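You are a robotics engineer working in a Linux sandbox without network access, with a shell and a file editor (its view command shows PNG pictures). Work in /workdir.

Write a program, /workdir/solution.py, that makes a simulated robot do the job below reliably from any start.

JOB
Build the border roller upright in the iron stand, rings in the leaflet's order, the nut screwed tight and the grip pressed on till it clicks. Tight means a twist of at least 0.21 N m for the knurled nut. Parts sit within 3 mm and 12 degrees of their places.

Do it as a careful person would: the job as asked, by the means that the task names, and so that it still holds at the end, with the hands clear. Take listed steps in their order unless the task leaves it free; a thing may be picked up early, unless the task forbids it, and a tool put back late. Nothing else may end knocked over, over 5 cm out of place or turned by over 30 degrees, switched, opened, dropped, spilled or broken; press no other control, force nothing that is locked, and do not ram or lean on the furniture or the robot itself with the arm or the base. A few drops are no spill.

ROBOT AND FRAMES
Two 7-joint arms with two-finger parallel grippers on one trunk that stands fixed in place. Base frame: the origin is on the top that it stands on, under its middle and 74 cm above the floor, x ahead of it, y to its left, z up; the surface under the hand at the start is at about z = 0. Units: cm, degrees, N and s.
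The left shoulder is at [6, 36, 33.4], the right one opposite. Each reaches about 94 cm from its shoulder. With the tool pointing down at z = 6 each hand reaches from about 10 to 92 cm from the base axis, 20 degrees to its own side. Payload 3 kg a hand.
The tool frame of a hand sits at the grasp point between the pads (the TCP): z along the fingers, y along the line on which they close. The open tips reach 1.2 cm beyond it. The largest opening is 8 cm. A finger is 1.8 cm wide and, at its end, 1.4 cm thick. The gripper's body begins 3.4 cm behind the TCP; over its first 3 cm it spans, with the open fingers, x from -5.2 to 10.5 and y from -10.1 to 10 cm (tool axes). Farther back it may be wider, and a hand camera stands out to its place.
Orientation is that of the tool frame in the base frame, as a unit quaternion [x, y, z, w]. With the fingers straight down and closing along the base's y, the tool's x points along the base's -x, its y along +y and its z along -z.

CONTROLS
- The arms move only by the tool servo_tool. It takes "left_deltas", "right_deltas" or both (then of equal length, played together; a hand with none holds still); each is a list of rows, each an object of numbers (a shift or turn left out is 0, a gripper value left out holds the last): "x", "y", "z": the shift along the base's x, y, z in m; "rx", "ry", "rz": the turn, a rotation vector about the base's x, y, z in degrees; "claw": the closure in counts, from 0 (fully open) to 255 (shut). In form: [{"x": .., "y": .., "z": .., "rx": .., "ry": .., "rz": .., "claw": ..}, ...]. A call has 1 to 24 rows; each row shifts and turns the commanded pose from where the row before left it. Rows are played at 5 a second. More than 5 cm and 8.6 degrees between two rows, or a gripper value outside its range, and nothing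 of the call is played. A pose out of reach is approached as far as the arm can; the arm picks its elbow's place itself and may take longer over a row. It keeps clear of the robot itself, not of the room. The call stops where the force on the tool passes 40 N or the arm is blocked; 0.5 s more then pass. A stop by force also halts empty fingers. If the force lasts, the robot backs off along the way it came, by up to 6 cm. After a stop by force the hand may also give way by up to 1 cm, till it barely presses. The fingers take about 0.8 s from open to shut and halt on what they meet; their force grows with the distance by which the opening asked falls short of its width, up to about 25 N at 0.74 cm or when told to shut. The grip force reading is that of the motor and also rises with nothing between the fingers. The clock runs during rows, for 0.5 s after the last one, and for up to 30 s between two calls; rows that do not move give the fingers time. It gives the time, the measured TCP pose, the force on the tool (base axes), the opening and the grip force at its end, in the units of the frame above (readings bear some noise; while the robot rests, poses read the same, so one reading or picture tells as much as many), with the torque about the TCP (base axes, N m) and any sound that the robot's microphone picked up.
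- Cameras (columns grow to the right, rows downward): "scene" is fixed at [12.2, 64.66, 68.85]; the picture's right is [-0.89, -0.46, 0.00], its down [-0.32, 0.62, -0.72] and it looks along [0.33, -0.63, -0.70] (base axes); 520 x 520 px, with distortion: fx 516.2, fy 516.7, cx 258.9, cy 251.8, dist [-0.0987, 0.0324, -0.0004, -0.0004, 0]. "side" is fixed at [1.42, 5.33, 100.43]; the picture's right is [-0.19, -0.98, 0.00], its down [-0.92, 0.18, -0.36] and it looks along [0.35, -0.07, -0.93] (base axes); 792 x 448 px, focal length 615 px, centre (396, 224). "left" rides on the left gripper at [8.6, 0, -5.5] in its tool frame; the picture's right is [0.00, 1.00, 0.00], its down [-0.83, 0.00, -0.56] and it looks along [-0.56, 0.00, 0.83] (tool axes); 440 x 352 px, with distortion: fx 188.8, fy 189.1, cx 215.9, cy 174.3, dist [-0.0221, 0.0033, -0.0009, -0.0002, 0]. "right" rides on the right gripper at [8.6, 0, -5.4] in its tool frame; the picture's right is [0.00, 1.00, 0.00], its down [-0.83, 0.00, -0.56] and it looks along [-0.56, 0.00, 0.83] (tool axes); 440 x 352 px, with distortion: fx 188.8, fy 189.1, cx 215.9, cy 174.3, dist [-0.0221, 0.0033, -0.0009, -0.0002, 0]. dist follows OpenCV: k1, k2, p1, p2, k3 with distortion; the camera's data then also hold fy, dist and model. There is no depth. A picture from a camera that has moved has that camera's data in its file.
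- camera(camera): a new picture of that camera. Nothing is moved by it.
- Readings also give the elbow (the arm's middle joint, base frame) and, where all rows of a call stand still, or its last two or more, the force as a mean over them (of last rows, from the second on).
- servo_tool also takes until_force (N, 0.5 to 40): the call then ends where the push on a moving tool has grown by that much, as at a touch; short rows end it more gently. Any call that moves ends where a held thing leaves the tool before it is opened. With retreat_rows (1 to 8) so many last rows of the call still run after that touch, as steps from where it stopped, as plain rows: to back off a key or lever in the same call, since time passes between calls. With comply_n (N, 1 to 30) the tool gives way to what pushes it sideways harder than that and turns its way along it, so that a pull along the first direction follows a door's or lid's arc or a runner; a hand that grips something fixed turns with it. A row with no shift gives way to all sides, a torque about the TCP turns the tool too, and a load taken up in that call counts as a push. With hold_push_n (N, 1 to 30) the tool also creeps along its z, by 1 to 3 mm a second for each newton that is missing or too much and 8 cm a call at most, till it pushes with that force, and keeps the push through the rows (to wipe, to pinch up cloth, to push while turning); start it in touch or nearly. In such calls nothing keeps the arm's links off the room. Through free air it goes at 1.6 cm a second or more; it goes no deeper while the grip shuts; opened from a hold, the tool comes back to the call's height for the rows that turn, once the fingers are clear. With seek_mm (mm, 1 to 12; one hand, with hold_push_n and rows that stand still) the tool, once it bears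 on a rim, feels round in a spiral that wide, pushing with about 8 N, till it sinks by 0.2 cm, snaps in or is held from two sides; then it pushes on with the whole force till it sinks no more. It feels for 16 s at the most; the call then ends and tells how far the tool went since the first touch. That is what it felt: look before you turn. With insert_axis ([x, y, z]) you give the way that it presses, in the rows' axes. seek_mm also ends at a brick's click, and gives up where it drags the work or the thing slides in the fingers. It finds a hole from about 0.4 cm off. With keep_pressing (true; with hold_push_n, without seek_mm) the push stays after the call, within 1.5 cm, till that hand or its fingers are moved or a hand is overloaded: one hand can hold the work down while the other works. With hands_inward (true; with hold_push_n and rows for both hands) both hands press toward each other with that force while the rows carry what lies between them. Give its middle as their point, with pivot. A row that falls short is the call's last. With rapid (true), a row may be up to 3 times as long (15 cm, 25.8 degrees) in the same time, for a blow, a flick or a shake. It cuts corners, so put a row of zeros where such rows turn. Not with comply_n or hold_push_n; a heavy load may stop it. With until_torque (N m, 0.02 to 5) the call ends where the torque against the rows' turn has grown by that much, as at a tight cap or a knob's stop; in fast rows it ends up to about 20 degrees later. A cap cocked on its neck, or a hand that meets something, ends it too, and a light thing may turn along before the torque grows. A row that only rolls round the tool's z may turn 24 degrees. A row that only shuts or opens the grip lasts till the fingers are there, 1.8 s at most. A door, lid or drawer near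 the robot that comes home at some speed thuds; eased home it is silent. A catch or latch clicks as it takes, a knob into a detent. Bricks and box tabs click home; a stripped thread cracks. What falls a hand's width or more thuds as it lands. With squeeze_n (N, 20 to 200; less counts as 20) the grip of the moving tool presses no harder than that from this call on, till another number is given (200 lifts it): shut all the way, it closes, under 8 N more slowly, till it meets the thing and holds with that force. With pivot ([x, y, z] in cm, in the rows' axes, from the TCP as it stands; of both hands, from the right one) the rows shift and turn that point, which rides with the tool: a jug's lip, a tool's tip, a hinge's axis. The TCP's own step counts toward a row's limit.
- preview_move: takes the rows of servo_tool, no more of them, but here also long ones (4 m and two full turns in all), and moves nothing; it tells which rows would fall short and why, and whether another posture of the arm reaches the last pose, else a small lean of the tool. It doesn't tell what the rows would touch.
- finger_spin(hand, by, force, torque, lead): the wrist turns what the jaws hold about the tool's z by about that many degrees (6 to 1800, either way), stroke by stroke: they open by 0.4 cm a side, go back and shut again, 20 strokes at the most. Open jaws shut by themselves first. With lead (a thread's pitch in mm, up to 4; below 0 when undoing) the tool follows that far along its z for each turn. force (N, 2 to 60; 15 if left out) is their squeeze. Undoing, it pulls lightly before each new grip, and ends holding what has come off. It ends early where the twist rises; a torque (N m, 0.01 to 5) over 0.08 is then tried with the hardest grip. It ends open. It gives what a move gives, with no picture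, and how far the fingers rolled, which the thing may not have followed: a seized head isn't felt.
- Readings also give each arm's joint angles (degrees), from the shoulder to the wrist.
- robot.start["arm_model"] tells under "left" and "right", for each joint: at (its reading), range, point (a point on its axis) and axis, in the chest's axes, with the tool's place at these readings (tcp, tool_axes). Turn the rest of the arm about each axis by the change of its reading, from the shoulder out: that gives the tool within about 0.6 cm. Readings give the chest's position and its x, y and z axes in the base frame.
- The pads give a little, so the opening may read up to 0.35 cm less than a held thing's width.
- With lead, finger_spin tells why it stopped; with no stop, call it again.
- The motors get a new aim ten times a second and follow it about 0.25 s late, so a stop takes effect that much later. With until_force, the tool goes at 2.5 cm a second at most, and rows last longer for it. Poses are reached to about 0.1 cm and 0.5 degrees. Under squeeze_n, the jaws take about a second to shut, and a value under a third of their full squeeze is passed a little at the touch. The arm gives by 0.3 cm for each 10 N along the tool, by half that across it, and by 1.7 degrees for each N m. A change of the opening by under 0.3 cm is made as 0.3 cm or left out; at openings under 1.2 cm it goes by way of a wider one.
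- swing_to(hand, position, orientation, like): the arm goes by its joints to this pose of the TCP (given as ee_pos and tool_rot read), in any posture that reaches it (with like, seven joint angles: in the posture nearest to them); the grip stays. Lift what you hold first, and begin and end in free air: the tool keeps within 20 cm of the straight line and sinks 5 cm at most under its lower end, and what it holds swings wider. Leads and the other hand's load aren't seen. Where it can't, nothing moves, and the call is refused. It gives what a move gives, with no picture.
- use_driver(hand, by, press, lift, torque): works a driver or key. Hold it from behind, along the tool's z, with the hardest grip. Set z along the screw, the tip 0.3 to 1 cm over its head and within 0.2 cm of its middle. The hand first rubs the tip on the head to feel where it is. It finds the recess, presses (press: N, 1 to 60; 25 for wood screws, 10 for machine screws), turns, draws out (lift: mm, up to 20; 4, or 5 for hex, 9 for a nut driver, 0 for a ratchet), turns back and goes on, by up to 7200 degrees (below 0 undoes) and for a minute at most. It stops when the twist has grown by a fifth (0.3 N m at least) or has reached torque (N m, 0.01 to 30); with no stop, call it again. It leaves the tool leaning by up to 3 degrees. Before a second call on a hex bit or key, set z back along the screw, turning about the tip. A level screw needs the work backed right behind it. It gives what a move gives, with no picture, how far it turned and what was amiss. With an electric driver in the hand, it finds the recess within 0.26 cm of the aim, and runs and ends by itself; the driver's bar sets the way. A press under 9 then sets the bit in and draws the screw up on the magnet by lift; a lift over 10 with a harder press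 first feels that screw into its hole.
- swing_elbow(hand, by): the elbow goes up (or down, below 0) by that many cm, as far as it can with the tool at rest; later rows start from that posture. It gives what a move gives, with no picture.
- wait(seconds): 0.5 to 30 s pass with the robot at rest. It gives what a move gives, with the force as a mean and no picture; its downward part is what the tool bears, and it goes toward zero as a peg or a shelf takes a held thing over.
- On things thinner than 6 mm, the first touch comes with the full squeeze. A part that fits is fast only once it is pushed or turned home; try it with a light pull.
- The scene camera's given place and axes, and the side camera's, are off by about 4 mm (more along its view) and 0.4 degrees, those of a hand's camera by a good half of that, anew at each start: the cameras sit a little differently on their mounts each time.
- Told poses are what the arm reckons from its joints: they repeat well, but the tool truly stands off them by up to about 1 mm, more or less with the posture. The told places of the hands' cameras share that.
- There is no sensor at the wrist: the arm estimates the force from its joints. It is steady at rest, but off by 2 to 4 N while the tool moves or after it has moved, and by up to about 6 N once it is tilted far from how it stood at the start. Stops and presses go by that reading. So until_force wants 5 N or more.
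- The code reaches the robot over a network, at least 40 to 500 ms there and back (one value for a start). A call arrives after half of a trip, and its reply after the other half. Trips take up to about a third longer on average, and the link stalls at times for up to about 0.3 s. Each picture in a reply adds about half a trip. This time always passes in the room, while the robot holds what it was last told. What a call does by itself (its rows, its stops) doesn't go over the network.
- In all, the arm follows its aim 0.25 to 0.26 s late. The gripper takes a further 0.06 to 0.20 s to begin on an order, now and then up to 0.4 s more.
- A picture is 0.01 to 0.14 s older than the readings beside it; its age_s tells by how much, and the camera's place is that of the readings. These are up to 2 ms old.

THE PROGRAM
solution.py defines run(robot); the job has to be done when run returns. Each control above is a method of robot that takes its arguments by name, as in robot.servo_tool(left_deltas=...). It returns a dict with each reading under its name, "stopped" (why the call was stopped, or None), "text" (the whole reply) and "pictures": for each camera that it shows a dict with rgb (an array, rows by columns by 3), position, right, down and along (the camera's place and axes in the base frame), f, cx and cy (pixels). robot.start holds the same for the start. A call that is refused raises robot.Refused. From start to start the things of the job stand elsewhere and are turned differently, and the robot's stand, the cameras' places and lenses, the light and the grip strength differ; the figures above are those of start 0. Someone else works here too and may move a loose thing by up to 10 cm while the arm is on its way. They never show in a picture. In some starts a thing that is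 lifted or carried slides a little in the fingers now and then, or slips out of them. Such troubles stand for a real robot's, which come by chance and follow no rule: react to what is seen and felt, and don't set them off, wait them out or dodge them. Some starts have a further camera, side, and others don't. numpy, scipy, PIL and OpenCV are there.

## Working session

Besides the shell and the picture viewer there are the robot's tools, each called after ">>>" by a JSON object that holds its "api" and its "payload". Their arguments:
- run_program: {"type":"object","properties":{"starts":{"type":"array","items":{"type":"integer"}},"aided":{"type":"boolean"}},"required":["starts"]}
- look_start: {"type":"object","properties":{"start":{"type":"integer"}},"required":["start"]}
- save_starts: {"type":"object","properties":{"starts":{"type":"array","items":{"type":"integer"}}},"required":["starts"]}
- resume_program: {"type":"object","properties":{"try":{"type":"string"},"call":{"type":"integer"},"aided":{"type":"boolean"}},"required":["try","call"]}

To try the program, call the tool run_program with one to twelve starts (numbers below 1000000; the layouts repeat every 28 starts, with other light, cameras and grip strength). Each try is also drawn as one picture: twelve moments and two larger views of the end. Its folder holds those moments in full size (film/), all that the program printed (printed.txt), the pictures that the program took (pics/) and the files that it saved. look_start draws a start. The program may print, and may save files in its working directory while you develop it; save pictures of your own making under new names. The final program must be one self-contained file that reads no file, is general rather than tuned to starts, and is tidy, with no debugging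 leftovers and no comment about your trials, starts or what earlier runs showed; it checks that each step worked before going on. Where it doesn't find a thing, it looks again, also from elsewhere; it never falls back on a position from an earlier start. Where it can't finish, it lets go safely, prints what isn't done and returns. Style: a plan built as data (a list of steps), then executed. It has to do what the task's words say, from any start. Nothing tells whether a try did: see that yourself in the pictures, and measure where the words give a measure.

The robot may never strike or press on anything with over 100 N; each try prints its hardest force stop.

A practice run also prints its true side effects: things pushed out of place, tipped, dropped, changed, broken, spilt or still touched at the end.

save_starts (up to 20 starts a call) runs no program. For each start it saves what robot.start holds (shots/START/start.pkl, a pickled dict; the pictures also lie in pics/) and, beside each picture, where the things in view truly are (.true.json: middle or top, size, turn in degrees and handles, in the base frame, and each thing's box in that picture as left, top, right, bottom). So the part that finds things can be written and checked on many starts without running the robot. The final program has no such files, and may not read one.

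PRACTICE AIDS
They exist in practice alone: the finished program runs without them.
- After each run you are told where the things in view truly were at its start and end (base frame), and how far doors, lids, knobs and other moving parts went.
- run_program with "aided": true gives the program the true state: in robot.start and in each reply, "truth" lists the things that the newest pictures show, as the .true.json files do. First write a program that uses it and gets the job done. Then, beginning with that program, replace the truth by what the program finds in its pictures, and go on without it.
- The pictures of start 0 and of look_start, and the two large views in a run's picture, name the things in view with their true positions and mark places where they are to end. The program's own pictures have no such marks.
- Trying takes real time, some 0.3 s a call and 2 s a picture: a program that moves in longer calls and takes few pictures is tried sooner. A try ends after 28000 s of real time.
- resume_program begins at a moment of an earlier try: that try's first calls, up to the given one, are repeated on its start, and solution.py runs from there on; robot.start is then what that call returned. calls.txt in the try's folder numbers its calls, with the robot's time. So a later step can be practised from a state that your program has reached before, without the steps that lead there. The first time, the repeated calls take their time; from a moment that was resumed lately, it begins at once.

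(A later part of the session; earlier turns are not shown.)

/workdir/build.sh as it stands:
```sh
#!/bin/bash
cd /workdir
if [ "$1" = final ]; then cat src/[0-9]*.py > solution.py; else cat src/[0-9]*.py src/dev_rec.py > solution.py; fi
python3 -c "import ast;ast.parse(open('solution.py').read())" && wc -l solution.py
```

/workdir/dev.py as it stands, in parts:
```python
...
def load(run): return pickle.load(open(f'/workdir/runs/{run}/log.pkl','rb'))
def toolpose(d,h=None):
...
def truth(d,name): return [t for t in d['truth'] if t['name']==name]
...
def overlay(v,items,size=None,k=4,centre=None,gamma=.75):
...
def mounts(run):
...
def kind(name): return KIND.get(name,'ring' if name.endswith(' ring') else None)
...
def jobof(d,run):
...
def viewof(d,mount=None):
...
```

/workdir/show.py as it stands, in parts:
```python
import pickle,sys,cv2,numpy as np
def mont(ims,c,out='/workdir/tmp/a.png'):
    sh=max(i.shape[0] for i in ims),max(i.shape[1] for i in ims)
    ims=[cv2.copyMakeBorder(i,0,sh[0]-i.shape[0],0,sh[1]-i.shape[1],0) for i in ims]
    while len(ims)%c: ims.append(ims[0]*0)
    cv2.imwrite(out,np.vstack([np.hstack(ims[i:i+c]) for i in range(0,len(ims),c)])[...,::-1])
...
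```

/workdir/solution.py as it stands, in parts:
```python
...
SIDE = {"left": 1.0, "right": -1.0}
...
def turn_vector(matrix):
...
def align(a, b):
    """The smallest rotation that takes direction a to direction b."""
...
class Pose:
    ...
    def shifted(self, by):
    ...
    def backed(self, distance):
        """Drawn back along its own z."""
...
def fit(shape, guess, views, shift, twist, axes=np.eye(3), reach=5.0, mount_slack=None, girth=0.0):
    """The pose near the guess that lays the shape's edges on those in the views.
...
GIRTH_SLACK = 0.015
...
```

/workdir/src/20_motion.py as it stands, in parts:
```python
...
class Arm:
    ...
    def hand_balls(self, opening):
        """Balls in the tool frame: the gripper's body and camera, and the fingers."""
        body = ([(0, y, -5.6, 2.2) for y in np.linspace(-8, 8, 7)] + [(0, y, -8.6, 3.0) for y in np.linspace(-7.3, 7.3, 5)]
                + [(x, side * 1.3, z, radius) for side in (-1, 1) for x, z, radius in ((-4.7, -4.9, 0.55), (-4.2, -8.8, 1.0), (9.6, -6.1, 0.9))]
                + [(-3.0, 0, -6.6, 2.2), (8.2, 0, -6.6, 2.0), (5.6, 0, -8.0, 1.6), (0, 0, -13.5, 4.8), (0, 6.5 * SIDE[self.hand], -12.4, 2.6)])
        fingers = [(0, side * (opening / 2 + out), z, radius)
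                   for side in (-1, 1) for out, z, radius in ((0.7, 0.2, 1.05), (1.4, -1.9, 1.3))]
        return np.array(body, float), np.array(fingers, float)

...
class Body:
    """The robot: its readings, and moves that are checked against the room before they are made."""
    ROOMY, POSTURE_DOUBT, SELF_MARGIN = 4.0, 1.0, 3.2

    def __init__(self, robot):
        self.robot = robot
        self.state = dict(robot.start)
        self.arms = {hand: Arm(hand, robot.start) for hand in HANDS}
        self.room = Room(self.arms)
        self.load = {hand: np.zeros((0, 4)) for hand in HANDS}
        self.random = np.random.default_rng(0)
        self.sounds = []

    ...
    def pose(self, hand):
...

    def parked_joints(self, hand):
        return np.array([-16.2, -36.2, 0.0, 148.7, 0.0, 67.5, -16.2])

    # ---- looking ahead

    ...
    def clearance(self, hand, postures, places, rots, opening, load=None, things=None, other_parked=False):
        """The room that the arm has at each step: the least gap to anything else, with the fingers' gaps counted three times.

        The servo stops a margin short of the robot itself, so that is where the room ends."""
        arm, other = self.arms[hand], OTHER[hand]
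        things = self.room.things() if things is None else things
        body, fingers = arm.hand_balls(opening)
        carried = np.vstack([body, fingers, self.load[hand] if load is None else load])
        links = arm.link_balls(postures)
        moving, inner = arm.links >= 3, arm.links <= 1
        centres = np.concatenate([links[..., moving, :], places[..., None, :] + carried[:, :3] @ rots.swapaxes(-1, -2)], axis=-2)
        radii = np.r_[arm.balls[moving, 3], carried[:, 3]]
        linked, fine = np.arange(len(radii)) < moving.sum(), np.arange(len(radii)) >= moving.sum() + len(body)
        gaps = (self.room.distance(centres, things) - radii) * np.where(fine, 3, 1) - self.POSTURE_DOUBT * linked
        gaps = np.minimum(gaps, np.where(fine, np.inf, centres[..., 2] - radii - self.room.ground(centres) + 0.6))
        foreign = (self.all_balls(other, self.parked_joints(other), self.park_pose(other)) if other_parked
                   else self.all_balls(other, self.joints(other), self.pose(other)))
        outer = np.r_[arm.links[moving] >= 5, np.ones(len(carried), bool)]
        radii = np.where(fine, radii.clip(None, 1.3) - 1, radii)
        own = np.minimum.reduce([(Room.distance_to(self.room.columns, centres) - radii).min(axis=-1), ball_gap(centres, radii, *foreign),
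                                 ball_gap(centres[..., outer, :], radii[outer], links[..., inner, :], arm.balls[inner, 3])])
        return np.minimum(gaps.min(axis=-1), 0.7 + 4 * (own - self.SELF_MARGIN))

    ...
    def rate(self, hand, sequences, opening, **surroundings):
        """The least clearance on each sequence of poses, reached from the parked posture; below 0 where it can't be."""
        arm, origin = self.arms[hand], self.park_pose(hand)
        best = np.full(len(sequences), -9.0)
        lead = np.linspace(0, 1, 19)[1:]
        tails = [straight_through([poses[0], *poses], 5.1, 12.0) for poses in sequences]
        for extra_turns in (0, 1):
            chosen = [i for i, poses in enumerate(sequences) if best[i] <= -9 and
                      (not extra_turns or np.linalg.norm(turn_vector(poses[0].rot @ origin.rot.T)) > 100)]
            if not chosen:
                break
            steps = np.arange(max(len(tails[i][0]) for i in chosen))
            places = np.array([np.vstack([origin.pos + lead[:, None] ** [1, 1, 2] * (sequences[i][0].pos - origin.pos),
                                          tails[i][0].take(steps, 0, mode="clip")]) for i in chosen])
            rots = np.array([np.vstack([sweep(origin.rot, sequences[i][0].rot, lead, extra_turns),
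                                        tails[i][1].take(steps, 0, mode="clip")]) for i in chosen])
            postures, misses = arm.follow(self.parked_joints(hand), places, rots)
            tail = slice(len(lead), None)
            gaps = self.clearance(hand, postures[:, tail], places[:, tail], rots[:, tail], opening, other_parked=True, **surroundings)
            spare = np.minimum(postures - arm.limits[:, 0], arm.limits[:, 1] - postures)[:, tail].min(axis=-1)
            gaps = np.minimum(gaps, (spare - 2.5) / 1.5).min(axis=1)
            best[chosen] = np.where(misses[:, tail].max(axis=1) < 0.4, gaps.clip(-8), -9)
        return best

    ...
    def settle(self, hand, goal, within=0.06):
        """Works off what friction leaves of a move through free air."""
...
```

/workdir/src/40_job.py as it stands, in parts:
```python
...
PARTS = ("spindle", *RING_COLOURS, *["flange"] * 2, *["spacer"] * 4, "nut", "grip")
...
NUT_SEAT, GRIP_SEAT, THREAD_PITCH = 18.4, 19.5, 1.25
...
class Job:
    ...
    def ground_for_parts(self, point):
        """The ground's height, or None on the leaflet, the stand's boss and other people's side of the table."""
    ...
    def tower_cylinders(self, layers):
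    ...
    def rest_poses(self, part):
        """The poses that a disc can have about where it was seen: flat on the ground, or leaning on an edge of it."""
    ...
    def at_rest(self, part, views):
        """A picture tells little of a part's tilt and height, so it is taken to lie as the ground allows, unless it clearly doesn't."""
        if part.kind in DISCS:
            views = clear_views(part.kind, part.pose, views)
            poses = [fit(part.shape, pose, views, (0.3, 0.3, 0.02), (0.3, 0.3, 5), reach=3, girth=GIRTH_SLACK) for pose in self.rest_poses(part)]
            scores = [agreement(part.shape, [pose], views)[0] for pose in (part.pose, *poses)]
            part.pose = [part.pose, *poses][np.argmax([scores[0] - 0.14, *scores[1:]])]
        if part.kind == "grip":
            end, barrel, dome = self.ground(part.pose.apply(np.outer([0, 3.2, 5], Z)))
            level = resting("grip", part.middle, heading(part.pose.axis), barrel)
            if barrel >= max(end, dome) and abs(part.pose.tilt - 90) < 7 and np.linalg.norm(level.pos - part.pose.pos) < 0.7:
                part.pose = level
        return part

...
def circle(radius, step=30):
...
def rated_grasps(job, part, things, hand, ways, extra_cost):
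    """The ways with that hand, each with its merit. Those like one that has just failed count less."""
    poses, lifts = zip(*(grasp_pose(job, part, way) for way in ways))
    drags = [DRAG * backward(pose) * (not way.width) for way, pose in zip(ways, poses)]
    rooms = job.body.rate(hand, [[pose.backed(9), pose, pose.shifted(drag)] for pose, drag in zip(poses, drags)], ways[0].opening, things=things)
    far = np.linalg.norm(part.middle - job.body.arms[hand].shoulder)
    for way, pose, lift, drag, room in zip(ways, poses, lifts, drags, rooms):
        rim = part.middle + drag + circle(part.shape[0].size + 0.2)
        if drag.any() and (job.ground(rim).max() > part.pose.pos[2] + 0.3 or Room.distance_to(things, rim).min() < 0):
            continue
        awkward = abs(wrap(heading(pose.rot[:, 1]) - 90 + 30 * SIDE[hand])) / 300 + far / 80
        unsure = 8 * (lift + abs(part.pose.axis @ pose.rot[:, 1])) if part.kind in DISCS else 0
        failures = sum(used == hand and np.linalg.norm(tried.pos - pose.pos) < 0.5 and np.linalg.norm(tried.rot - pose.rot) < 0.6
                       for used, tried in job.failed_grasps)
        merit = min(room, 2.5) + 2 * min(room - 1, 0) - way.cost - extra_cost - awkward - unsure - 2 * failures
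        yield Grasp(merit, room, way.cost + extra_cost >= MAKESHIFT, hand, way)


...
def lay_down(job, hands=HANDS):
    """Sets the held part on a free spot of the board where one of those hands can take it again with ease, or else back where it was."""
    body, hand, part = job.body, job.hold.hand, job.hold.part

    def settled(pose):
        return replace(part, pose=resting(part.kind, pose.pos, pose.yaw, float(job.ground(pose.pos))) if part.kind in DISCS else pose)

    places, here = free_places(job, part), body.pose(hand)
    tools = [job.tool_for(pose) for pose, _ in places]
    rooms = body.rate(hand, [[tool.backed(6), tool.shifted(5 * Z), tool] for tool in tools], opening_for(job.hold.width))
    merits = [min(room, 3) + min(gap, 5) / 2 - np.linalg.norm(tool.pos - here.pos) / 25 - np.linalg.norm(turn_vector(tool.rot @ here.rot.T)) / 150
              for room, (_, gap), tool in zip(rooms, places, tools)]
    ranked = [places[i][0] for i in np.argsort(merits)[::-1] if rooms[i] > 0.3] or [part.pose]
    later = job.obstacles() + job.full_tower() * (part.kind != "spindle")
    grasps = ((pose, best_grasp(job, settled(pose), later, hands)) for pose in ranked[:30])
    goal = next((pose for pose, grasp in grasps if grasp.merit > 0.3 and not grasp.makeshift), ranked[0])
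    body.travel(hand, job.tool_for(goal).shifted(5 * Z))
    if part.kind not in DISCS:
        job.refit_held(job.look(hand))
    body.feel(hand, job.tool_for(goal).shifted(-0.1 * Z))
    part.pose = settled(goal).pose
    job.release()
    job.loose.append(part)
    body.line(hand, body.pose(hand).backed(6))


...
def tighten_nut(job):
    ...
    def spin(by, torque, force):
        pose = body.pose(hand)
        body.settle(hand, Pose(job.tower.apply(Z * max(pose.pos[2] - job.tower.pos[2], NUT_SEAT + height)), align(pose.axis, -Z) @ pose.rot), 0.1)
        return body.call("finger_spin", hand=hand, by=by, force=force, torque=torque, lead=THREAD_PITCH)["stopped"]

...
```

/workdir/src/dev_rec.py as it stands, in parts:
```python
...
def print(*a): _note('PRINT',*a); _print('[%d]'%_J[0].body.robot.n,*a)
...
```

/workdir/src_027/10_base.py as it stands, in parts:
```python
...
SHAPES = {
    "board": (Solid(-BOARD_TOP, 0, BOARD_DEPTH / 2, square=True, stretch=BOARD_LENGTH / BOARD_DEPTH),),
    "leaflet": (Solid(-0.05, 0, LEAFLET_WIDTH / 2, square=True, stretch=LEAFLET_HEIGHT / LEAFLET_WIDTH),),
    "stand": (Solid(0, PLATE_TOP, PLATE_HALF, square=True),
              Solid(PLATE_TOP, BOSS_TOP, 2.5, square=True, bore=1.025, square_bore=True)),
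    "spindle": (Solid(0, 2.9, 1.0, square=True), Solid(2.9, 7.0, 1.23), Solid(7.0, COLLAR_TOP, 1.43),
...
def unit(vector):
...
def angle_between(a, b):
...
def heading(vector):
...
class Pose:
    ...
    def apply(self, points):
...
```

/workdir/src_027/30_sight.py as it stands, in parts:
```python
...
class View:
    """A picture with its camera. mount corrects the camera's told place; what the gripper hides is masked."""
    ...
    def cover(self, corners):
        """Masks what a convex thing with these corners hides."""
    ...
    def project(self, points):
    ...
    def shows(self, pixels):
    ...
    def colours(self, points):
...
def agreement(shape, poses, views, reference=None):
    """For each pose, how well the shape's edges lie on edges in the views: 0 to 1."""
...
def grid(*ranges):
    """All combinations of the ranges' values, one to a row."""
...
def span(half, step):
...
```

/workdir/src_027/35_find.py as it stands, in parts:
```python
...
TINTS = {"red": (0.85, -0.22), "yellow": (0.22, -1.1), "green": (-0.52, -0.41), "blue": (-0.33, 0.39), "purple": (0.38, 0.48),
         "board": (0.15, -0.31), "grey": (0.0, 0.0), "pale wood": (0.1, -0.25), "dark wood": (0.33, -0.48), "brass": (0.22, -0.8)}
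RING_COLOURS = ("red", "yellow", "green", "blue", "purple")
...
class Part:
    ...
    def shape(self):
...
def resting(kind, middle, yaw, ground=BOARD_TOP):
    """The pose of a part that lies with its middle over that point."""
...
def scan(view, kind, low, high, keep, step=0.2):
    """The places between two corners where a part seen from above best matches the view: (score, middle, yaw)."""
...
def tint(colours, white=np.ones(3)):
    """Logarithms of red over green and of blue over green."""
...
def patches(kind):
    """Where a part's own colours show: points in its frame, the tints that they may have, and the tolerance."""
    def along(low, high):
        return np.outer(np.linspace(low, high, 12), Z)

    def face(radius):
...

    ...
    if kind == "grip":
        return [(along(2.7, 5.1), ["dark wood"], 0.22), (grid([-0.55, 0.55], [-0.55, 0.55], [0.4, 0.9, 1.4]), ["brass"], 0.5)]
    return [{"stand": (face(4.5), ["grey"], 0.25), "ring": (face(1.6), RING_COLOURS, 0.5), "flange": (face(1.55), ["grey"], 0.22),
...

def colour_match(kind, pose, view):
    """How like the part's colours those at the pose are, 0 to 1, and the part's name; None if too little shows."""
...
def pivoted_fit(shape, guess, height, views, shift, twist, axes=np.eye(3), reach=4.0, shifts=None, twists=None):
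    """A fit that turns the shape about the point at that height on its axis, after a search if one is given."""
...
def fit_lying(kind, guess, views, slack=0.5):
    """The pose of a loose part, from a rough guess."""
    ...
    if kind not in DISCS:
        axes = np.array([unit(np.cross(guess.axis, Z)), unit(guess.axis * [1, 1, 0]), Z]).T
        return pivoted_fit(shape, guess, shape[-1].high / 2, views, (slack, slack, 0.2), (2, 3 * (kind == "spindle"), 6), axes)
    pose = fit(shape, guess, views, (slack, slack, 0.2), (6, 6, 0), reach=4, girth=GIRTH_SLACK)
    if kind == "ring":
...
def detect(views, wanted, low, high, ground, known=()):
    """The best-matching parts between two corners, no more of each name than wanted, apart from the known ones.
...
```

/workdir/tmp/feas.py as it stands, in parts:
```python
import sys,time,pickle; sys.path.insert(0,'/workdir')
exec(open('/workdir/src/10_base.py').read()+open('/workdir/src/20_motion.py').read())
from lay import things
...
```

```bash
cd /workdir && cp -r src src_029 && python3 - <<'EOF'
p='src/35_find.py'
s=open(p).read()
old='''        axes = np.array([unit(np.cross(guess.axis, Z)), unit(guess.axis * [1, 1, 0]), Z]).T
        return pivoted_fit(shape, guess, shape[-1].high / 2, views, (slack, slack, 0.2), (2, 3 * (kind == "spindle"), 6), axes)
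'''
new='''        axes, middle = np.array([unit(np.cross(guess.axis, Z)), unit(guess.axis * [1, 1, 0]), Z]).T, shape[-1].high / 2
        if kind == "spindle":
            return pivoted_fit(shape, guess, middle, views, (slack, slack, 0.2), (2, 3, 6), axes)
        return pivoted_fit(shape, guess, middle, views, (0.2, slack, 0.2), (2, 0, 3), axes, reach=3,
                           shifts=grid(span(0.6, 0.1), span(0.4, 0.2), [0]), twists=np.outer(span(21, 3), Z))
'''
assert old in s
s=s.replace(old,new)
old='''(along(2.7, 5.1), ["dark wood"], 0.22)'''
assert old in s
s=s.replace(old,'''(along(2.7, 5.1), ["dark wood"], 0.27)''')
s=s.replace('"dark wood": (0.33, -0.48)','"dark wood": (0.33, -0.5)')
open(p,'w').write(s)
EOF
./build.sh; cat t_survey.py; cat t_loose.py; cat dev.py; cat t_short.py
```

```text
1929 solution.py
from dev import *
WANT=list(RING_COLOURS)+['flange']*2+['spacer']*4+['nut','grip','spindle']
NAME={'bar ring':'blue','dot ring':'red','leaf ring':'green','diamond ring':'yellow','cross ring':'purple'}
for r in sys.argv[1:]:
    L=load(r); st=pickle.load(open(f'runs/{r}/start.pkl','rb'))['truth']; t0=time.time()
    ds=[d for d in L if d['tag']=='survey'][:6]; V=[mkview(d,mounts(r)) for d in ds]
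    S=detect(V,['stand'],(15,-35),(60,35),lambda m:.6); print(r,'stand',S[0].pose.pos,'%.2f'%S[0].score,['%.2f'%c.score for c in detect.candidates])
    B=find_board(V,S[0].pose.pos); bc=np.array([t for t in st if t['name']=='roller spindle'][0]['centre'])-[10.5,25,1.6]
    lf=[t for t in st if t['name']=='border roller leaflet'][0]; F=find_leaflet(V,B)
    for d in L:
        if d['tag']=='leaflet':
            v=mkview(d,mounts(r)); q=pivoted_fit(SHAPES['leaflet'],F,0,[v],.3,1,F.rot,shifts=grid(span(2,.2),span(2,.2),[0])); print('  ',read_order(v,q),'%.2f'%read_order.costs)
    print('  board',B.pos-bc,'%.1f %.2f'%(B.yaw,agreement(SHAPES['board'],[B],V)[0]),'leaflet',F.pos-lf['centre'],'%.1f %.2f'%(F.yaw-lf['yaw'],agreement(SHAPES['leaflet'],[F],V)[0]),'%.1fs'%(time.time()-t0))
    for h in HANDS:
        W=[v for v,d in zip(V,ds) if d['cam']==h]; c=np.median(np.vstack([v.colours(B.apply(grid(span(13,2),span(42,2),[0]))) for v in W]),0)
        for v in W: v.white=(c+8)/np.exp([TINTS['board'][0],0,TINTS['board'][1]])
    ground=lambda m: None if abs(m[1]-B.pos[1])>52 or (abs(m[1]-F.pos[1])<21 and m[0]>F.pos[0]-7) else .6*(np.abs(B.inverse().apply([*m,0])[:2])<[15,44]).all()
    P=detect(V,WANT,(2,-62),(64,56),ground); out=[]
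    for t in st:
        k=kind(t['name'])
        if k and k!='stand':
            c=[p for p in P if p.name==NAME.get(t['name'],k)]; tp=truepose(t); m=tp.apply(Z*SHAPES[k][-1].high/2)
            if not c: out.append('MISSING '+k); continue
            p=min(c,key=lambda p:np.linalg.norm(p.middle-m)); out.append('%s %.2f e%.1f'%(p.name[:4],p.score,np.linalg.norm(p.middle-m)))
    print('  ',' | '.join(out))
    false=[c for c in detect.candidates if c not in P]; 
    print('   rejected:',[(c.name,'%.2f'%c.score,'dup' if min(np.linalg.norm((c.middle-p.middle)[:2]) for p in P)<2.4 else c.middle[:2].round().tolist()) for c in sorted(false,key=lambda c:-c.score)[:0]]+[(c.name,'%.2f'%c.score) for c in sorted(false,key=lambda c:LEAST_SCORE[c.kind]-c.score) if not any(c.overlaps(p) for p in P)][:5],'%.1fs'%(time.time()-t0))
from dev import *
import os,collections
# replays the two looks before each pick and compares with the truth
E=[]
for run in sorted(os.listdir('runs')):
    if not any(run.startswith(p) for p in sys.argv[1:]): continue
    try: L=load(run)
    except Exception: continue
    for i,d in enumerate(L[:-1]):
        if d['tag'].endswith('pick_up') and L[i+1]['tag'].endswith('pick_up') and L[i+1]['call']-d['call']<4:
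            job=jobof(d,run); tp=toolpose(d); aim=tp.apply(9*Z)
            part=min(job.loose,key=lambda p:np.linalg.norm(p.middle-aim))
            if part.kind not in DISCS: continue
            V=[viewof(d),viewof(L[i+1])]
            t=min((t for t in L[i+1]['truth'] if kind(t['name'])==part.kind),key=lambda t:np.linalg.norm(part.middle-t['centre']))
            try:
                job.refit_loose(part,V[:1]); t1=part.pose.tilt; job.refit_loose(part,V)
            except Failed as e: print(run,d['call'],e); continue
            err=part.middle-t['centre']; E.append(err); free=fit_lying(part.kind,part.pose,V); g=agreement(part.shape,[free],V)[0]-agreement(part.shape,[part.pose],V)[0]
            if abs(part.pose.tilt-t['tilt'])>3 or t['tilt']>3 or np.abs(err).max()>.2 or g>.07: print(run,d['call'],part.name,t['centre'],'tilt true',t['tilt'],'est %.0f %.0f'%(t1,part.pose.tilt),err,'free gain %.2f'%g,len(job.rest_poses(part)))
print(len(E),np.std(E,axis=0),np.abs(E).max(axis=0))
import pickle,glob,time,sys,cv2,numpy as np
from show import mont,lab
for _f in sorted(glob.glob('/workdir/src/[0-9]*.py')): exec(compile(open(_f).read(),_f,'exec'))
np.set_printoptions(precision=2,suppress=True,linewidth=200)
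NOMOUNT=Pose(np.zeros(3))
def load(run): return pickle.load(open(f'/workdir/runs/{run}/log.pkl','rb'))
def toolpose(d,h=None):
    h=h or d['cam']; return Pose(np.array(d[h+'_ee_pos'],float),Rotation.from_quat(d[h+'_tool_rot']).as_matrix())
def mkview(d,mounts=None):
    h=d['cam']; return View(d['pictures'][h],(mounts or {}).get(h,NOMOUNT),toolpose(d),d[h+'_width'])
def truth(d,name): return [t for t in d['truth'] if t['name']==name]
def standpose(t): return upright([*t['centre'][:2],.6],t['yaw'])
def calib(L,hand):
    ds=[d for d in L if d['cam']==hand and d['tag']=='stand']; V=[mkview(d) for d in ds]; g=standpose(truth(ds[0],'iron stand')[0])
    p=fit(SHAPES['stand'],g,V,(.5,.5,.05),(.05,.05,3),reach=7,mount_slack=(.25,.3))
    return V[0].told.inverse()@V[0].camera,p,V
def overlay(v,items,size=None,k=4,centre=None,gamma=.75):
    im=cv2.resize(v.rgb,None,fx=k,fy=k,interpolation=cv2.INTER_CUBIC); im=(255*(im/255.)**gamma).astype(np.uint8); allp=[]
    for (shape,pose),col in zip(items,[(0,255,255),(255,0,255),(0,255,0)]*9):
        p,_=v.edges(shape,pose)
        if not len(p): continue
        px=(v.project(pose.apply(p))+.5)*k-.5; allp.append(px)
        for q in px.round().astype(int): cv2.circle(im,tuple(map(int,q)),1,col,-1)
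    if size:
        c=((v.project(centre)+.5)*k if centre is not None else (allp[0].min(0)+allp[0].max(0))/2 if allp else np.array([220.,176])*k)
        im=cv2.getRectSubPix(im,size,tuple(map(float,c.round())))
    return im
def mounts(run):
    M=pickle.load(open('/workdir/tmp/mounts.pkl','rb')); return {h:Pose(*m) for h,m in M[run if run in M else '009_start0'].items()}
KIND={'metal flange':'flange','wooden spacer':'spacer','knurled nut':'nut','wooden grip':'grip','roller spindle':'spindle','iron stand':'stand'}
def kind(name): return KIND.get(name,'ring' if name.endswith(' ring') else None)
def truepose(t):
    k=kind(t['name']); c=np.array(t['centre'],float)
    if k=='grip' and t['tilt']>45:
        d=turn(Z*t['yaw'])@X; return Pose(c+2.8*d,align(Z,-d))
    if k=='grip': return upright(c-2.8*Z)
    if k=='spindle': return Pose(c+10.5*Y,turn(X*90)) if t['tilt']>45 else upright(c-10.5*Z,t['yaw'])
    if k=='stand': return standpose(t)
    r=turn(-Y*(t['tilt'] if c[2]<3 else 0))@turn(Z*t['yaw']); return Pose(c-r[:,2]*SHAPES[k][0].high/2,r)
def nearest(d,name,p): return min(truth(d,name),key=lambda t:np.linalg.norm(np.array(t['centre'])-p))
def tune(name,cases,params,rounds=2):
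    """cases: (guess,views,shift,twist); params: list of (list of (solid index, field), step)"""
    def ev(shape): return np.mean([agreement(shape,[fit(shape,g,V,a,b,reach=3)],V)[0] for g,V,a,b in cases])
    shape=SHAPES[name]; best=ev(shape)
    for r in range(rounds):
        for fields,step in params:
            for sg in (1,-1):
                while True:
                    s=list(shape)
                    for i,f in fields: s[i]=replace(s[i],**{f:round(getattr(s[i],f)+sg*step/(1+r),3)})
                    v=ev(tuple(s))
                    if v<=best: break
                    best,shape=v,tuple(s)
    print(name,'%.3f'%best,[(s.low,s.high,s.size,s.top_size,s.bore) for s in shape]); return shape
def unplain(o):
    if isinstance(o,tuple) and o and isinstance(o[0],str):
        if o[0]=='Pose': return Pose(o[1],o[2])
        if o[0]=='Part': return Part(o[1],o[2],unplain(o[3]),o[4])
        if o[0]=='Hold': return Hold(o[1],unplain(o[2]),unplain(o[3]),o[4] if len(o)>4 else WIDTHS[o[2][1]])
    if isinstance(o,dict): return {k:unplain(v) for k,v in o.items()}
    if isinstance(o,list): return [unplain(v) for v in o]
    if isinstance(o,tuple): return tuple(unplain(v) for v in o)
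    return o
class _R: pass
def jobof(d,run):
    r=_R(); r.start=pickle.load(open(f'/workdir/runs/{run}/start.pkl','rb')); j=Job(r); s=unplain(d['job'])
    j.body.room.leaflet=s.pop('leaflet'); vars(j).update(s); j.body.state.update({k:v for k,v in d.items() if k!='job'})
    if j.board: j.body.room.board=j.board.pos[:2]; j.body.room.ground=j.ground
    if j.hold: j.take(j.hold)
    return j
def viewof(d,mount=None):
    h=d['cam']; s=unplain(d['job']); return View(d['pictures'][h],mount or s['mounts'][h],toolpose(d),d[h+'_width'],s['whites'][h])
def listing(L): print('\n'.join('%d [%d] %s %s %s'%(i,d['call'],d['cam'],d['tag'],d['job']['hold'][2][2] if d['job']['hold'] else '') for i,d in enumerate(L)))
import json
def picview(run,name,opening=1.2,mount=NOMOUNT):
    p=json.load(open(f'/workdir/runs/{run}/pics/{name}.json')); p['rgb']=cv2.imread(f'/workdir/runs/{run}/pics/{name}.png')[...,::-1]
    R=np.array([p[a] for a in('right','down','along')],float).T; c,s=np.cos(np.radians(CAMERA_PITCH)),np.sin(np.radians(CAMERA_PITCH))
    M=Pose(CAMERA_PLACE,np.array([[0,1,0],[-c,0,-s],[-s,0,c]],float).T); u,_,w=np.linalg.svd(R)
    return View(p,mount,Pose(np.array(p['position'],float),u@w)@M.inverse(),opening)
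def shot_truth(s):
    T={}
    for f in glob.glob(f'/workdir/shots/{s%28}/pics/*.true.json'):
        d=json.load(open(f)); d=d if isinstance(d,list) else d.get('things',d)
        for t in d: T[t['name'],tuple(t['centre'])]=t
    return list(T.values())
import pickle,sys,glob,numpy as np
for run in sorted(glob.glob(f'/workdir/runs/{sys.argv[1]}*')):
  try: C=pickle.load(open(run+'/calls.pkl','rb'))
  except Exception: continue
  for n,name,k,r,tag in C:
    t=[l for l in r['text'].split('\n') if 'out of reach' in l or 'blocked' in l]
    if t:
        h='left' if 'left_deltas' in k or k.get('hand')=='left' or k.get('camera')=='left' else 'right'
        print(run[-8:],n,h,tag[-32:],r.get(h+'_ee_pos'),r.get(h+'_joint angles'),t[0].replace('hand out of reach, approached as far as the arm can','')[:170])
```

```bash
cd /workdir && cat > t_det.py <<'EOF'
from dev import *
import os
NAME={'bar ring':'blue','dot ring':'red','leaf ring':'green','diamond ring':'yellow','cross ring':'purple'}
for run in sorted(os.path.basename(r) for p in sys.argv[1:] for r in glob.glob(f'runs/{p}_*')):
    try: L=load(run)
    except Exception: continue
    ds=[d for d in L if d['tag'].startswith('find_workplace')][:6]
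    later=[d for d in L if d['tag'].startswith(('erect','make_room'))]
    if not later: continue
    j=jobof(later[0],run); V=[]
    for d in ds:
        h=d['cam']; V.append(View(d['pictures'][h],j.mounts[h],toolpose(d),d[h+'_width'],j.whites[h]))
    t0=time.time()
    P=[j.at_rest(p,V) for p in detect(V,list(PARTS),(0,-62),(68,58),j.ground_for_parts)]
    t0=time.time()-t0
    T=[t for d in ds for t in d['truth']]
    out=[]
    for p in P:
        c=[t for t in T if NAME.get(t['name'],kind(t['name']))==p.name]
        e=min(np.linalg.norm((p.middle-t['centre'])[:2]) for t in c) if c else 99
        if p.kind in('grip','spindle','nut') or e>.4: out.append('%s %.2f e%.2f'%(p.name,p.score,e))
    print(run,len(P),' | '.join(out),'%.1fs'%t0,flush=True)
EOF
timeout 550 python3 t_det.py 029 027 026
```

```text
026_start111 14 grip 0.65 e0.25 | nut 0.71 e0.21 | spindle 0.62 e0.13 8.3s
026_start86 14 nut 0.75 e0.22 | grip 0.58 e0.09 | spindle 0.62 e0.16 7.9s
026_start87 14 nut 0.78 e0.06 | grip 0.59 e0.07 | spindle 0.66 e0.09 8.3s
026_start89 14 nut 0.79 e0.05 | grip 0.58 e0.07 | spindle 0.64 e0.18 8.4s
026_start90 14 nut 0.79 e0.19 | grip 0.61 e0.06 | spindle 0.60 e0.12 8.7s
026_start96 14 nut 0.82 e0.11 | grip 0.66 e0.17 | spindle 0.68 e0.13 9.2s
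027_start114 14 purple 0.84 e0.48 | nut 0.76 e0.04 | flange 0.78 e0.50 | grip 0.60 e0.40 | spindle 0.66 e0.11 7.8s
027_start117 14 nut 0.79 e0.23 | grip 0.64 e0.26 | spindle 0.64 e0.14 7.8s
027_start118 14 nut 0.75 e0.15 | spindle 0.63 e0.13 | grip 0.48 e0.17 8.2s
027_start123 14 nut 0.77 e0.17 | grip 0.63 e0.12 | spindle 0.64 e0.08 8.7s
027_start124 14 nut 0.79 e0.12 | grip 0.60 e0.11 | spindle 0.65 e0.17 8.0s
027_start136 14 nut 0.80 e0.11 | grip 0.62 e0.31 | spindle 0.69 e0.08 8.5s
027_start137 14 nut 0.78 e0.26 | grip 0.66 e0.29 | spindle 0.66 e0.15 8.9s
027_start139 14 nut 0.81 e0.12 | grip 0.70 e0.19 | spindle 0.64 e0.17 8.9s
029_start141 14 nut 0.78 e0.12 | grip 0.65 e0.04 | spindle 0.65 e0.13 9.0s
029_start142 14 nut 0.77 e0.09 | grip 0.63 e0.11 | spindle 0.64 e0.21 8.5s
029_start146 14 nut 0.75 e0.21 | spindle 0.66 e0.19 | grip 0.58 e0.12 8.4s
029_start147 14 nut 0.79 e0.21 | grip 0.61 e0.07 | spindle 0.63 e0.15 9.5s
029_start148 14 nut 0.76 e0.10 | grip 0.64 e0.16 | spindle 0.66 e0.15 8.3s
029_start150 14 nut 0.83 e0.16 | spindle 0.68 e0.06 | grip 0.58 e0.07 8.2s
029_start155 14 nut 0.79 e0.08 | grip 0.60 e0.23 | spindle 0.67 e0.07 8.0s
029_start156 14 nut 0.82 e0.17 | grip 0.65 e0.15 | spindle 0.63 e0.08 7.9s
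029_start158 14 nut 0.81 e0.19 | grip 0.64 e0.12 | spindle 0.63 e0.22 7.5s
029_start159 14 nut 0.77 e0.12 | grip 0.60 e0.20 | spindle 0.60 e0.22 8.5s
029_start163 14 nut 0.80 e0.10 | spindle 0.63 e0.02 | grip 0.49 e0.15 8.5s
029_start166 14 nut 0.80 e0.06 | grip 0.62 e0.07 | spindle 0.68 e0.15 8.4s
```

```bash
cd /workdir && cat runs/029_start156/printed.txt | head -40; python3 - <<'EOF'
from dev import *
import collections
L=load('029_start156')
print(collections.Counter(d['tag'] for d in L).most_common())
C=pickle.load(open('runs/029_start156/calls.pkl','rb'))
for n,name,k,r,tag in C:
    if tag.startswith('mount_grip') and (r.get('stopped') or 'heard' in r['text']): print(n,name,tag,r.get('stopped'),[l for l in r['text'].split('\n') if l.startswith('heard')])
EOF
```

```text
[44] The leaflet's order of rings: blue, red, green, yellow, purple
[218] Trying to thread spacer 3: the spacer is no longer where it was seen.
[404] Trying to set the grip on the stud: the right hand fell short on its way (stopped in row 8 (right hand): the held thing left the tool; the commanded pose is now the measured one).
[547] The border roller is built.
calls 547 pictures 145 clock 1199 cpu 89 real 1926
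[('mount_grip/fetch/find_parts/look_over', 29), ('thread/fetch/pick_up/reach_part', 26), ('thread/put_on_stud', 24), ('find_parts/look_over', 21), ('thread/measure_top_part/side_view', 12), ('calibrate_cameras', 10), ('find_workplace/look_over', 6), ('mount_grip/fetch/pick_up/reach_part', 4), ('mount_grip/put_on_stud', 4), ('erect_spindle/fetch/pick_up/reach_part', 2), ('erect_spindle', 2), ('read_leaflet', 1), ('check_spindle/side_view', 1), ('tighten_nut/reach_down_axis', 1), ('tighten_nut/measure_top_part/side_view', 1), ('mount_grip/measure_top_part/side_view', 1)]
404 servo_tool mount_grip/fetch/pick_up/line/play stopped in row 8 (right hand): the held thing left the tool; the commanded pose is now the measured one []
538 servo_tool mount_grip/put_on_stud/feel/play stopped in row 13 (right hand): the force on the tool changed by as much as was asked; the commanded pose now lies on the row's line, as far along as the tool got []
540 servo_tool mount_grip/press_till_click/press_down None ['heard: snap']
```

```bash
cd /workdir && python3 - <<'EOF'
from dev import *
run='029_start156'
L=load(run)
ds=[d for d in L if 'look_over' in d['tag'] and d['call']>404]
print([(d['call'],d['cam']) for d in ds])
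for d in ds[:3]+ds[-3:]: print(d['call'],truth(d,'wooden grip'))
j=jobof(ds[0],run)
groups=[ds[0:6],ds[6:16],ds[16:22]]
import itertools
i=0
for g in groups:
    V=[viewof(d) for d in g]
    for view in V:
        for x, y, radius, top in j.tower_cylinders(j.layers):
            view.cover(np.vstack([circle(radius) + [x, y, z] for z in (7.0, top)]))
    P=detect(V,['grip'],(0,-62),(68,58),j.ground_for_parts)
    print([(p.middle,p.score,heading(p.pose.axis)) for p in P])
EOF
```

```text
[(408, 'right'), (410, 'right'), (412, 'right'), (417, 'left'), (419, 'left'), (421, 'left'), (424, 'left'), (426, 'left'), (428, 'left'), (430, 'left'), (432, 'left'), (437, 'right'), (439, 'right'), (441, 'right'), (443, 'right'), (446, 'right'), (448, 'right'), (450, 'right'), (454, 'left'), (456, 'left'), (458, 'left'), (461, 'left'), (463, 'left'), (465, 'left'), (467, 'left'), (469, 'left'), (473, 'right'), (475, 'right'), (477, 'right'), (479, 'right'), (482, 'right'), (484, 'right'), (486, 'right'), (491, 'left'), (493, 'left'), (495, 'left'), (498, 'left'), (500, 'left'), (502, 'left'), (504, 'left'), (509, 'right'), (511, 'right'), (513, 'right'), (515, 'right')]
408 [{'name': 'wooden grip', 'centre': [57.6, -21.2, 1.3], 'size': [2.6, 2.6, 5.6], 'yaw': 6.0, 'tilt': 90, 'foot_top_z': [-0.4, 3.0]}]
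410 [{'name': 'wooden grip', 'centre': [57.6, -21.2, 1.3], 'size': [2.6, 2.6, 5.6], 'yaw': 6.0, 'tilt': 90, 'foot_top_z': [-0.4, 3.0]}]
412 [{'name': 'wooden grip', 'centre': [57.6, -21.2, 1.3], 'size': [2.6, 2.6, 5.6], 'yaw': 6.0, 'tilt': 90, 'foot_top_z': [-0.4, 3.0]}]
511 [{'name': 'wooden grip', 'centre': [57.6, -21.2, 1.3], 'size': [2.6, 2.6, 5.6], 'yaw': 6.0, 'tilt': 90, 'foot_top_z': [-0.4, 3.0]}]
513 [{'name': 'wooden grip', 'centre': [57.6, -21.2, 1.3], 'size': [2.6, 2.6, 5.6], 'yaw': 6.0, 'tilt': 90, 'foot_top_z': [-0.4, 3.0]}]
515 [{'name': 'wooden grip', 'centre': [57.6, -21.2, 1.3], 'size': [2.6, 2.6, 5.6], 'yaw': 6.0, 'tilt': 90, 'foot_top_z': [-0.4, 3.0]}]
[]
[]
[]
```

```bash
cd /workdir && python3 - <<'EOF'
from dev import *
run='029_start156'
L=load(run)
ds=[d for d in L if 'look_over' in d['tag'] and d['call']>404 and d['cam']=='right']
j=jobof(ds[0],run)
print(j.board.pos,j.board.yaw,j.body.room.leaflet.pos, j.ground_for_parts(np.array([57.6,-21.2])))
ims=[]
t=np.array([57.6,-21.2,1.3])
for d in ds:
    v=viewof(d); px=v.project(t)
    if not v.shows(px[None])[0]: continue
    sc=[]
    for yaw in (6,186):
        g=resting('grip',t,yaw,0); f=fit_lying('grip',g,[v]); cm=colour_match('grip',f,v)
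        cols=[np.median(v.colours(f.apply(pts)),axis=0) for pts,_,_ in patches('grip')]
        sc.append((round(agreement(SHAPES['grip'],[f],[v])[0],2),round(cm[0],2) if cm else None,tint(cols[0],v.white),tint(cols[1],v.white)))
    s=scan(v,'grip',(0,-62),(68,58),10)
    print(d['call'],sc,[i for i,(a,m,y) in enumerate(s) if np.linalg.norm(m-t[:2])<1.5])
    ims.append(overlay(v,[],size=(300,300),k=3,centre=t))
cv2.imwrite('tmp/a.png',np.vstack([np.hstack((ims+[0*ims[0]]*10)[i:i+5]) for i in (0,5)])[...,::-1])
EOF
```

```text
[36.66  5.06  0.6 ] 0.7945379943424247 [62.07  2.57 13.81] 0.0
410 [(np.float64(0.28), np.float64(0.03), array([-0.02, -0.24]), array([ 0.03, -0.17])), (np.float64(0.25), np.float64(0.15), array([ 0.28, -0.34]), array([-0.01, -0.09]))] []
448 [(np.float64(0.25), np.float64(0.08), array([ 0.3 , -0.23]), array([-0.02, -0.09])), (np.float64(0.27), np.float64(0.19), array([ 0.33, -0.37]), array([ 0.01, -0.12]))] []
475 [(np.float64(0.32), np.float64(0.15), array([ 0.33, -0.41]), array([-0.06, -0.09])), (np.float64(0.29), np.float64(0.18), array([ 0.3, -0.3]), array([-0.01, -0.18]))] [0]
482 [(np.float64(0.26), np.float64(0.15), array([ 0.34, -0.35]), array([-0.04, -0.1 ])), (np.float64(0.26), np.float64(0.2), array([ 0.24, -0.26]), array([-0.03, -0.28]))] [0]
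511 [(np.float64(0.28), np.float64(0.15), array([ 0.33, -0.41]), array([-0.05, -0.08])), (np.float64(0.29), np.float64(0.18), array([ 0.3 , -0.27]), array([ 0.03, -0.19]))] [0]
```

View /workdir/tmp/a.png

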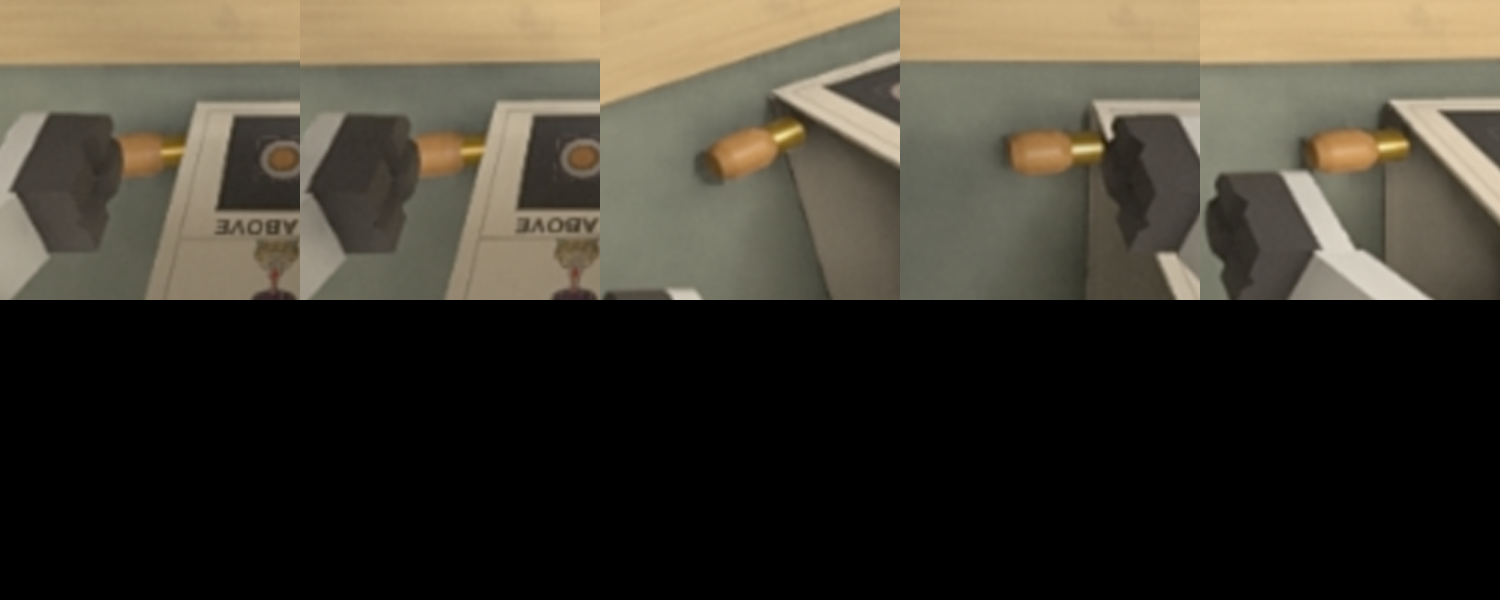

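```bash
cd /workdir && ./build.sh final && python3 - <<'EOF'
import ast,re,collections
src=open('solution.py').read(); t=ast.parse(src)
defs=[]
for n in ast.walk(t):
    if isinstance(n,(ast.FunctionDef,ast.ClassDef)): defs.append(n.name)
    if isinstance(n,ast.ImportFrom) or isinstance(n,ast.Import): defs+= [a.asname or a.name for a in n.names]
for n in t.body:
    if isinstance(n,ast.Assign):
        for x in ast.walk(n.targets[0]):
            if isinstance(x,ast.Name): defs.append(x.id)
use=collections.Counter([n.id for n in ast.walk(t) if isinstance(n,ast.Name) and isinstance(n.ctx,ast.Load)]+[n.attr for n in ast.walk(t) if isinstance(n,ast.Attribute) and isinstance(n.ctx,ast.Load)])
print('unused',[d for d in defs if not use[d]])
print('attr never read',{n.attr for n in ast.walk(t) if isinstance(n,ast.Attribute) and isinstance(n.ctx,ast.Store) and not use[n.attr]})
for f in ast.walk(t):
    if isinstance(f,ast.FunctionDef):
        loads={n.id for n in ast.walk(f) if isinstance(n,ast.Name) and isinstance(n.ctx,ast.Load)}
        st={n.id for n in ast.walk(f) if isinstance(n,ast.Name) and isinstance(n.ctx,ast.Store)}|{a.arg for a in f.args.args}
        u=st-loads-{'_','self'}
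        if u: print(f.name,u)
print('long',[(i+1,len(l)) for i,l in enumerate(src.split('\n')) if len(l)>140])
print(re.findall(r'.*(?:open\(|pickle|truth|TODO|debug).*',src))
print([l.strip() for l in src.split('\n') if '#' in l and '-----' not in l])
EOF
python3 - <<'EOF'
import pickle,glob,collections
c=collections.Counter()
for run in sorted(glob.glob('/workdir/runs/029*')):
    C=pickle.load(open(run+'/calls.pkl','rb'))
    for n,name,k,r,tag in C:
        for l in r['text'].split('\n'):
            if l.startswith('heard'): c[tag.split('/')[0]+'/'+tag.split('/')[-1],l]+=1
print(c)
EOF
```

```text
1836 solution.py
unused ['run', '__matmul__', '__init__', '__init__', '__init__', '__init__', '__init__']
attr never read set()
parked_joints {'hand'}
long [(235, 144), (236, 143), (1167, 145), (1327, 145), (1456, 146), (1722, 146)]
[]
['# ---- looking ahead', '# ---- moving', '# ---- the room', '# ---- looking', '# ---- holding', "# The servo has halted a leaning hand short of the robot's own body: come down from there."]
Counter({('mount_grip/press_down', 'heard: snap'): 9, ('thread/set_opening', 'heard: thud'): 7, ('press_grip_home/press_down', 'heard: snap'): 2, ('thread/play', 'heard: thud'): 1, ('mount_grip/play', 'heard: thud'): 1, ('mount_grip/play', 'heard: snap'): 1})
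```

```bash
cd /workdir && python3 - <<'EOF'
from dev import *
for run in sorted(glob.glob('/workdir/runs/029*')+glob.glob('/workdir/runs/026*')+glob.glob('/workdir/runs/027*')):
    try: C=pickle.load(open(run+'/calls.pkl','rb'))
    except Exception: continue
    out=[]
    for i,(n,name,k,r,tag) in enumerate(C):
        if tag.startswith('thread/leave_on_spindle') and tag.endswith('set_opening'):
            h='left' if 'left_deltas' in k else 'right'
            p=C[i-1][3]; R=Rotation.from_quat(p[h+'_tool_rot']).as_matrix()
            out.append('%.2f(%.0f)%s'%(p[h+'_ee_pos'][2],angle_between(R[:,2],-Z),'T' if 'thud' in r['text'] else ''))
    print(run[-12:],out[:4])
EOF
```

```text
026_start111 ['19.47(1)', '20.62(1)', '19.38(1)', '20.89(20)']
/026_start86 ['19.43(1)T', '20.72(2)', '19.53(1)', '20.98(20)']
/026_start87 ['19.43(0)T', '20.63(1)', '19.60(1)', '20.66(1)']
/026_start89 ['19.53(1)', '20.62(2)', '19.64(2)', '20.81(19)']
/026_start90 ['19.47(0)', '21.17(0)', '19.36(1)', '20.76(19)']
/026_start96 ['19.41(1)T', '20.63(1)T', '19.47(1)', '20.95(40)']
027_start114 ['19.72(1)T', '20.59(2)', '19.75(1)', '20.70(1)']
027_start117 ['19.39(1)', '20.78(19)T', '19.42(1)', '20.78(19)']
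027_start118 ['19.71(1)T', '20.53(1)', '19.42(1)', '20.85(1)']
027_start123 ['19.39(1)T', '20.61(1)', '19.33(0)', '21.02(41)']
027_start124 ['19.35(1)T', '20.85(1)', '19.39(1)', '20.98(40)']
027_start136 ['19.66(1)', '20.86(20)', '19.27(1)', '20.69(1)']
027_start137 ['19.32(1)', '20.59(2)', '19.60(1)', '20.65(2)']
027_start139 ['19.36(1)', '20.72(1)', '19.54(0)', '20.84(20)']
029_start141 ['19.38(0)', '20.61(1)', '19.33(1)', '20.66(1)']
029_start142 ['19.46(1)T', '20.73(1)', '19.43(1)', '20.63(2)']
029_start146 ['19.39(1)', '20.64(1)', '19.46(1)', '20.76(2)']
029_start147 ['19.36(1)', '20.65(2)T', '19.55(1)', '20.80(20)']
029_start148 ['19.52(1)T', '20.82(19)', '19.36(1)', '20.73(1)']
029_start150 ['19.66(0)', '20.63(1)T', '19.42(1)', '20.70(2)']
029_start155 ['19.67(1)', '20.77(1)', '19.54(1)', '20.82(1)']
029_start156 ['19.34(1)T', '20.59(1)', '19.44(1)', '20.75(2)']
029_start158 ['19.41(1)', '20.95(1)', '19.43(1)', '20.81(20)']
029_start159 ['19.43(1)T', '20.58(1)', '19.69(1)', '20.64(2)']
029_start163 ['19.66(0)T', '20.63(2)', '19.30(1)', '20.74(2)']
029_start166 ['19.77(0)', '20.62(1)', '19.65(1)', '20.91(18)']
```

```bash
cd /workdir && python3 - <<'EOF'
import re
def sub(p,pairs):
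    s=open(p).read()
    for a,b in pairs:
        assert a in s,(p,a)
        s=s.replace(a,b)
    open(p,'w').write(s)
sub('src/20_motion.py',[
('''    ROOMY, POSTURE_DOUBT, SELF_MARGIN = 4.0, 1.0, 3.2
''','''    ROOMY, POSTURE_DOUBT, SELF_MARGIN = 4.0, 1.0, 3.2
    PARKED_JOINTS = np.array([-16.2, -36.2, 0.0, 148.7, 0.0, 67.5, -16.2])
'''),
('''    def parked_joints(self, hand):
        return np.array([-16.2, -36.2, 0.0, 148.7, 0.0, 67.5, -16.2])

''',''),
('self.parked_joints(other)','self.PARKED_JOINTS'),('self.parked_joints(hand)','self.PARKED_JOINTS'),
('''        body = ([(0, y, -5.6, 2.2) for y in np.linspace(-8, 8, 7)] + [(0, y, -8.6, 3.0) for y in np.linspace(-7.3, 7.3, 5)]
                + [(x, side * 1.3, z, radius) for side in (-1, 1) for x, z, radius in ((-4.7, -4.9, 0.55), (-4.2, -8.8, 1.0), (9.6, -6.1, 0.9))]
                + [(-3.0, 0, -6.6, 2.2), (8.2, 0, -6.6, 2.0), (5.6, 0, -8.0, 1.6), (0, 0, -13.5, 4.8), (0, 6.5 * SIDE[self.hand], -12.4, 2.6)])
''','''        body = ([(0, y, -5.6, 2.2) for y in np.linspace(-8, 8, 7)] + [(0, y, -8.6, 3.0) for y in np.linspace(-7.3, 7.3, 5)]
                + [(x, side * 1.3, z, radius)
                   for side in (-1, 1) for x, z, radius in ((-4.7, -4.9, 0.55), (-4.2, -8.8, 1.0), (9.6, -6.1, 0.9))]
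                + [(-3.0, 0, -6.6, 2.2), (8.2, 0, -6.6, 2.0), (5.6, 0, -8.0, 1.6)]
                + [(0, 0, -13.5, 4.8), (0, 6.5 * SIDE[self.hand], -12.4, 2.6)])
'''),
])
sub('src/40_job.py',[
('''            poses = [fit(part.shape, pose, views, (0.3, 0.3, 0.02), (0.3, 0.3, 5), reach=3, girth=GIRTH_SLACK) for pose in self.rest_poses(part)]
''','''            poses = [fit(part.shape, pose, views, (0.3, 0.3, 0.02), (0.3, 0.3, 5), reach=3, girth=GIRTH_SLACK)
                     for pose in self.rest_poses(part)]
'''),
('''    rooms = job.body.rate(hand, [[pose.backed(9), pose, pose.shifted(drag)] for pose, drag in zip(poses, drags)], ways[0].opening, things=things)
''','''    sequences = [[pose.backed(9), pose, pose.shifted(drag)] for pose, drag in zip(poses, drags)]
    rooms = job.body.rate(hand, sequences, ways[0].opening, things=things)
'''),
('''    merits = [min(room, 3) + min(gap, 5) / 2 - np.linalg.norm(tool.pos - here.pos) / 25 - np.linalg.norm(turn_vector(tool.rot @ here.rot.T)) / 150
              for room, (_, gap), tool in zip(rooms, places, tools)]
''','''    efforts = [np.linalg.norm(tool.pos - here.pos) / 25 + np.linalg.norm(turn_vector(tool.rot @ here.rot.T)) / 150 for tool in tools]
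    merits = [min(room, 3) + min(gap, 5) / 2 - effort for room, (_, gap), effort in zip(rooms, places, efforts)]
'''),
('''        body.settle(hand, Pose(job.tower.apply(Z * max(pose.pos[2] - job.tower.pos[2], NUT_SEAT + height)), align(pose.axis, -Z) @ pose.rot), 0.1)
''','''        centred = job.tower.apply(Z * max(pose.pos[2] - job.tower.pos[2], NUT_SEAT + height))
        body.settle(hand, Pose(centred, align(pose.axis, -Z) @ pose.rot), 0.1)
'''),
])
EOF
grep -n parked_joints src/*.py t_*.py dev.py; ./build.sh final; awk 'length>140' solution.py; python3 -c "import solution"; md5sum solution.py
```

```text
t_plan.py:15:        p=b.park_pose(h); b.state.update({h+'_ee_pos':p.pos,h+'_tool_rot':Rotation.from_matrix(p.rot).as_quat(),h+'_joint angles':b.parked_joints(h)})
1839 solution.py
16b7b5d7c6e949afc2e6565f76ebc30c  solution.py
```

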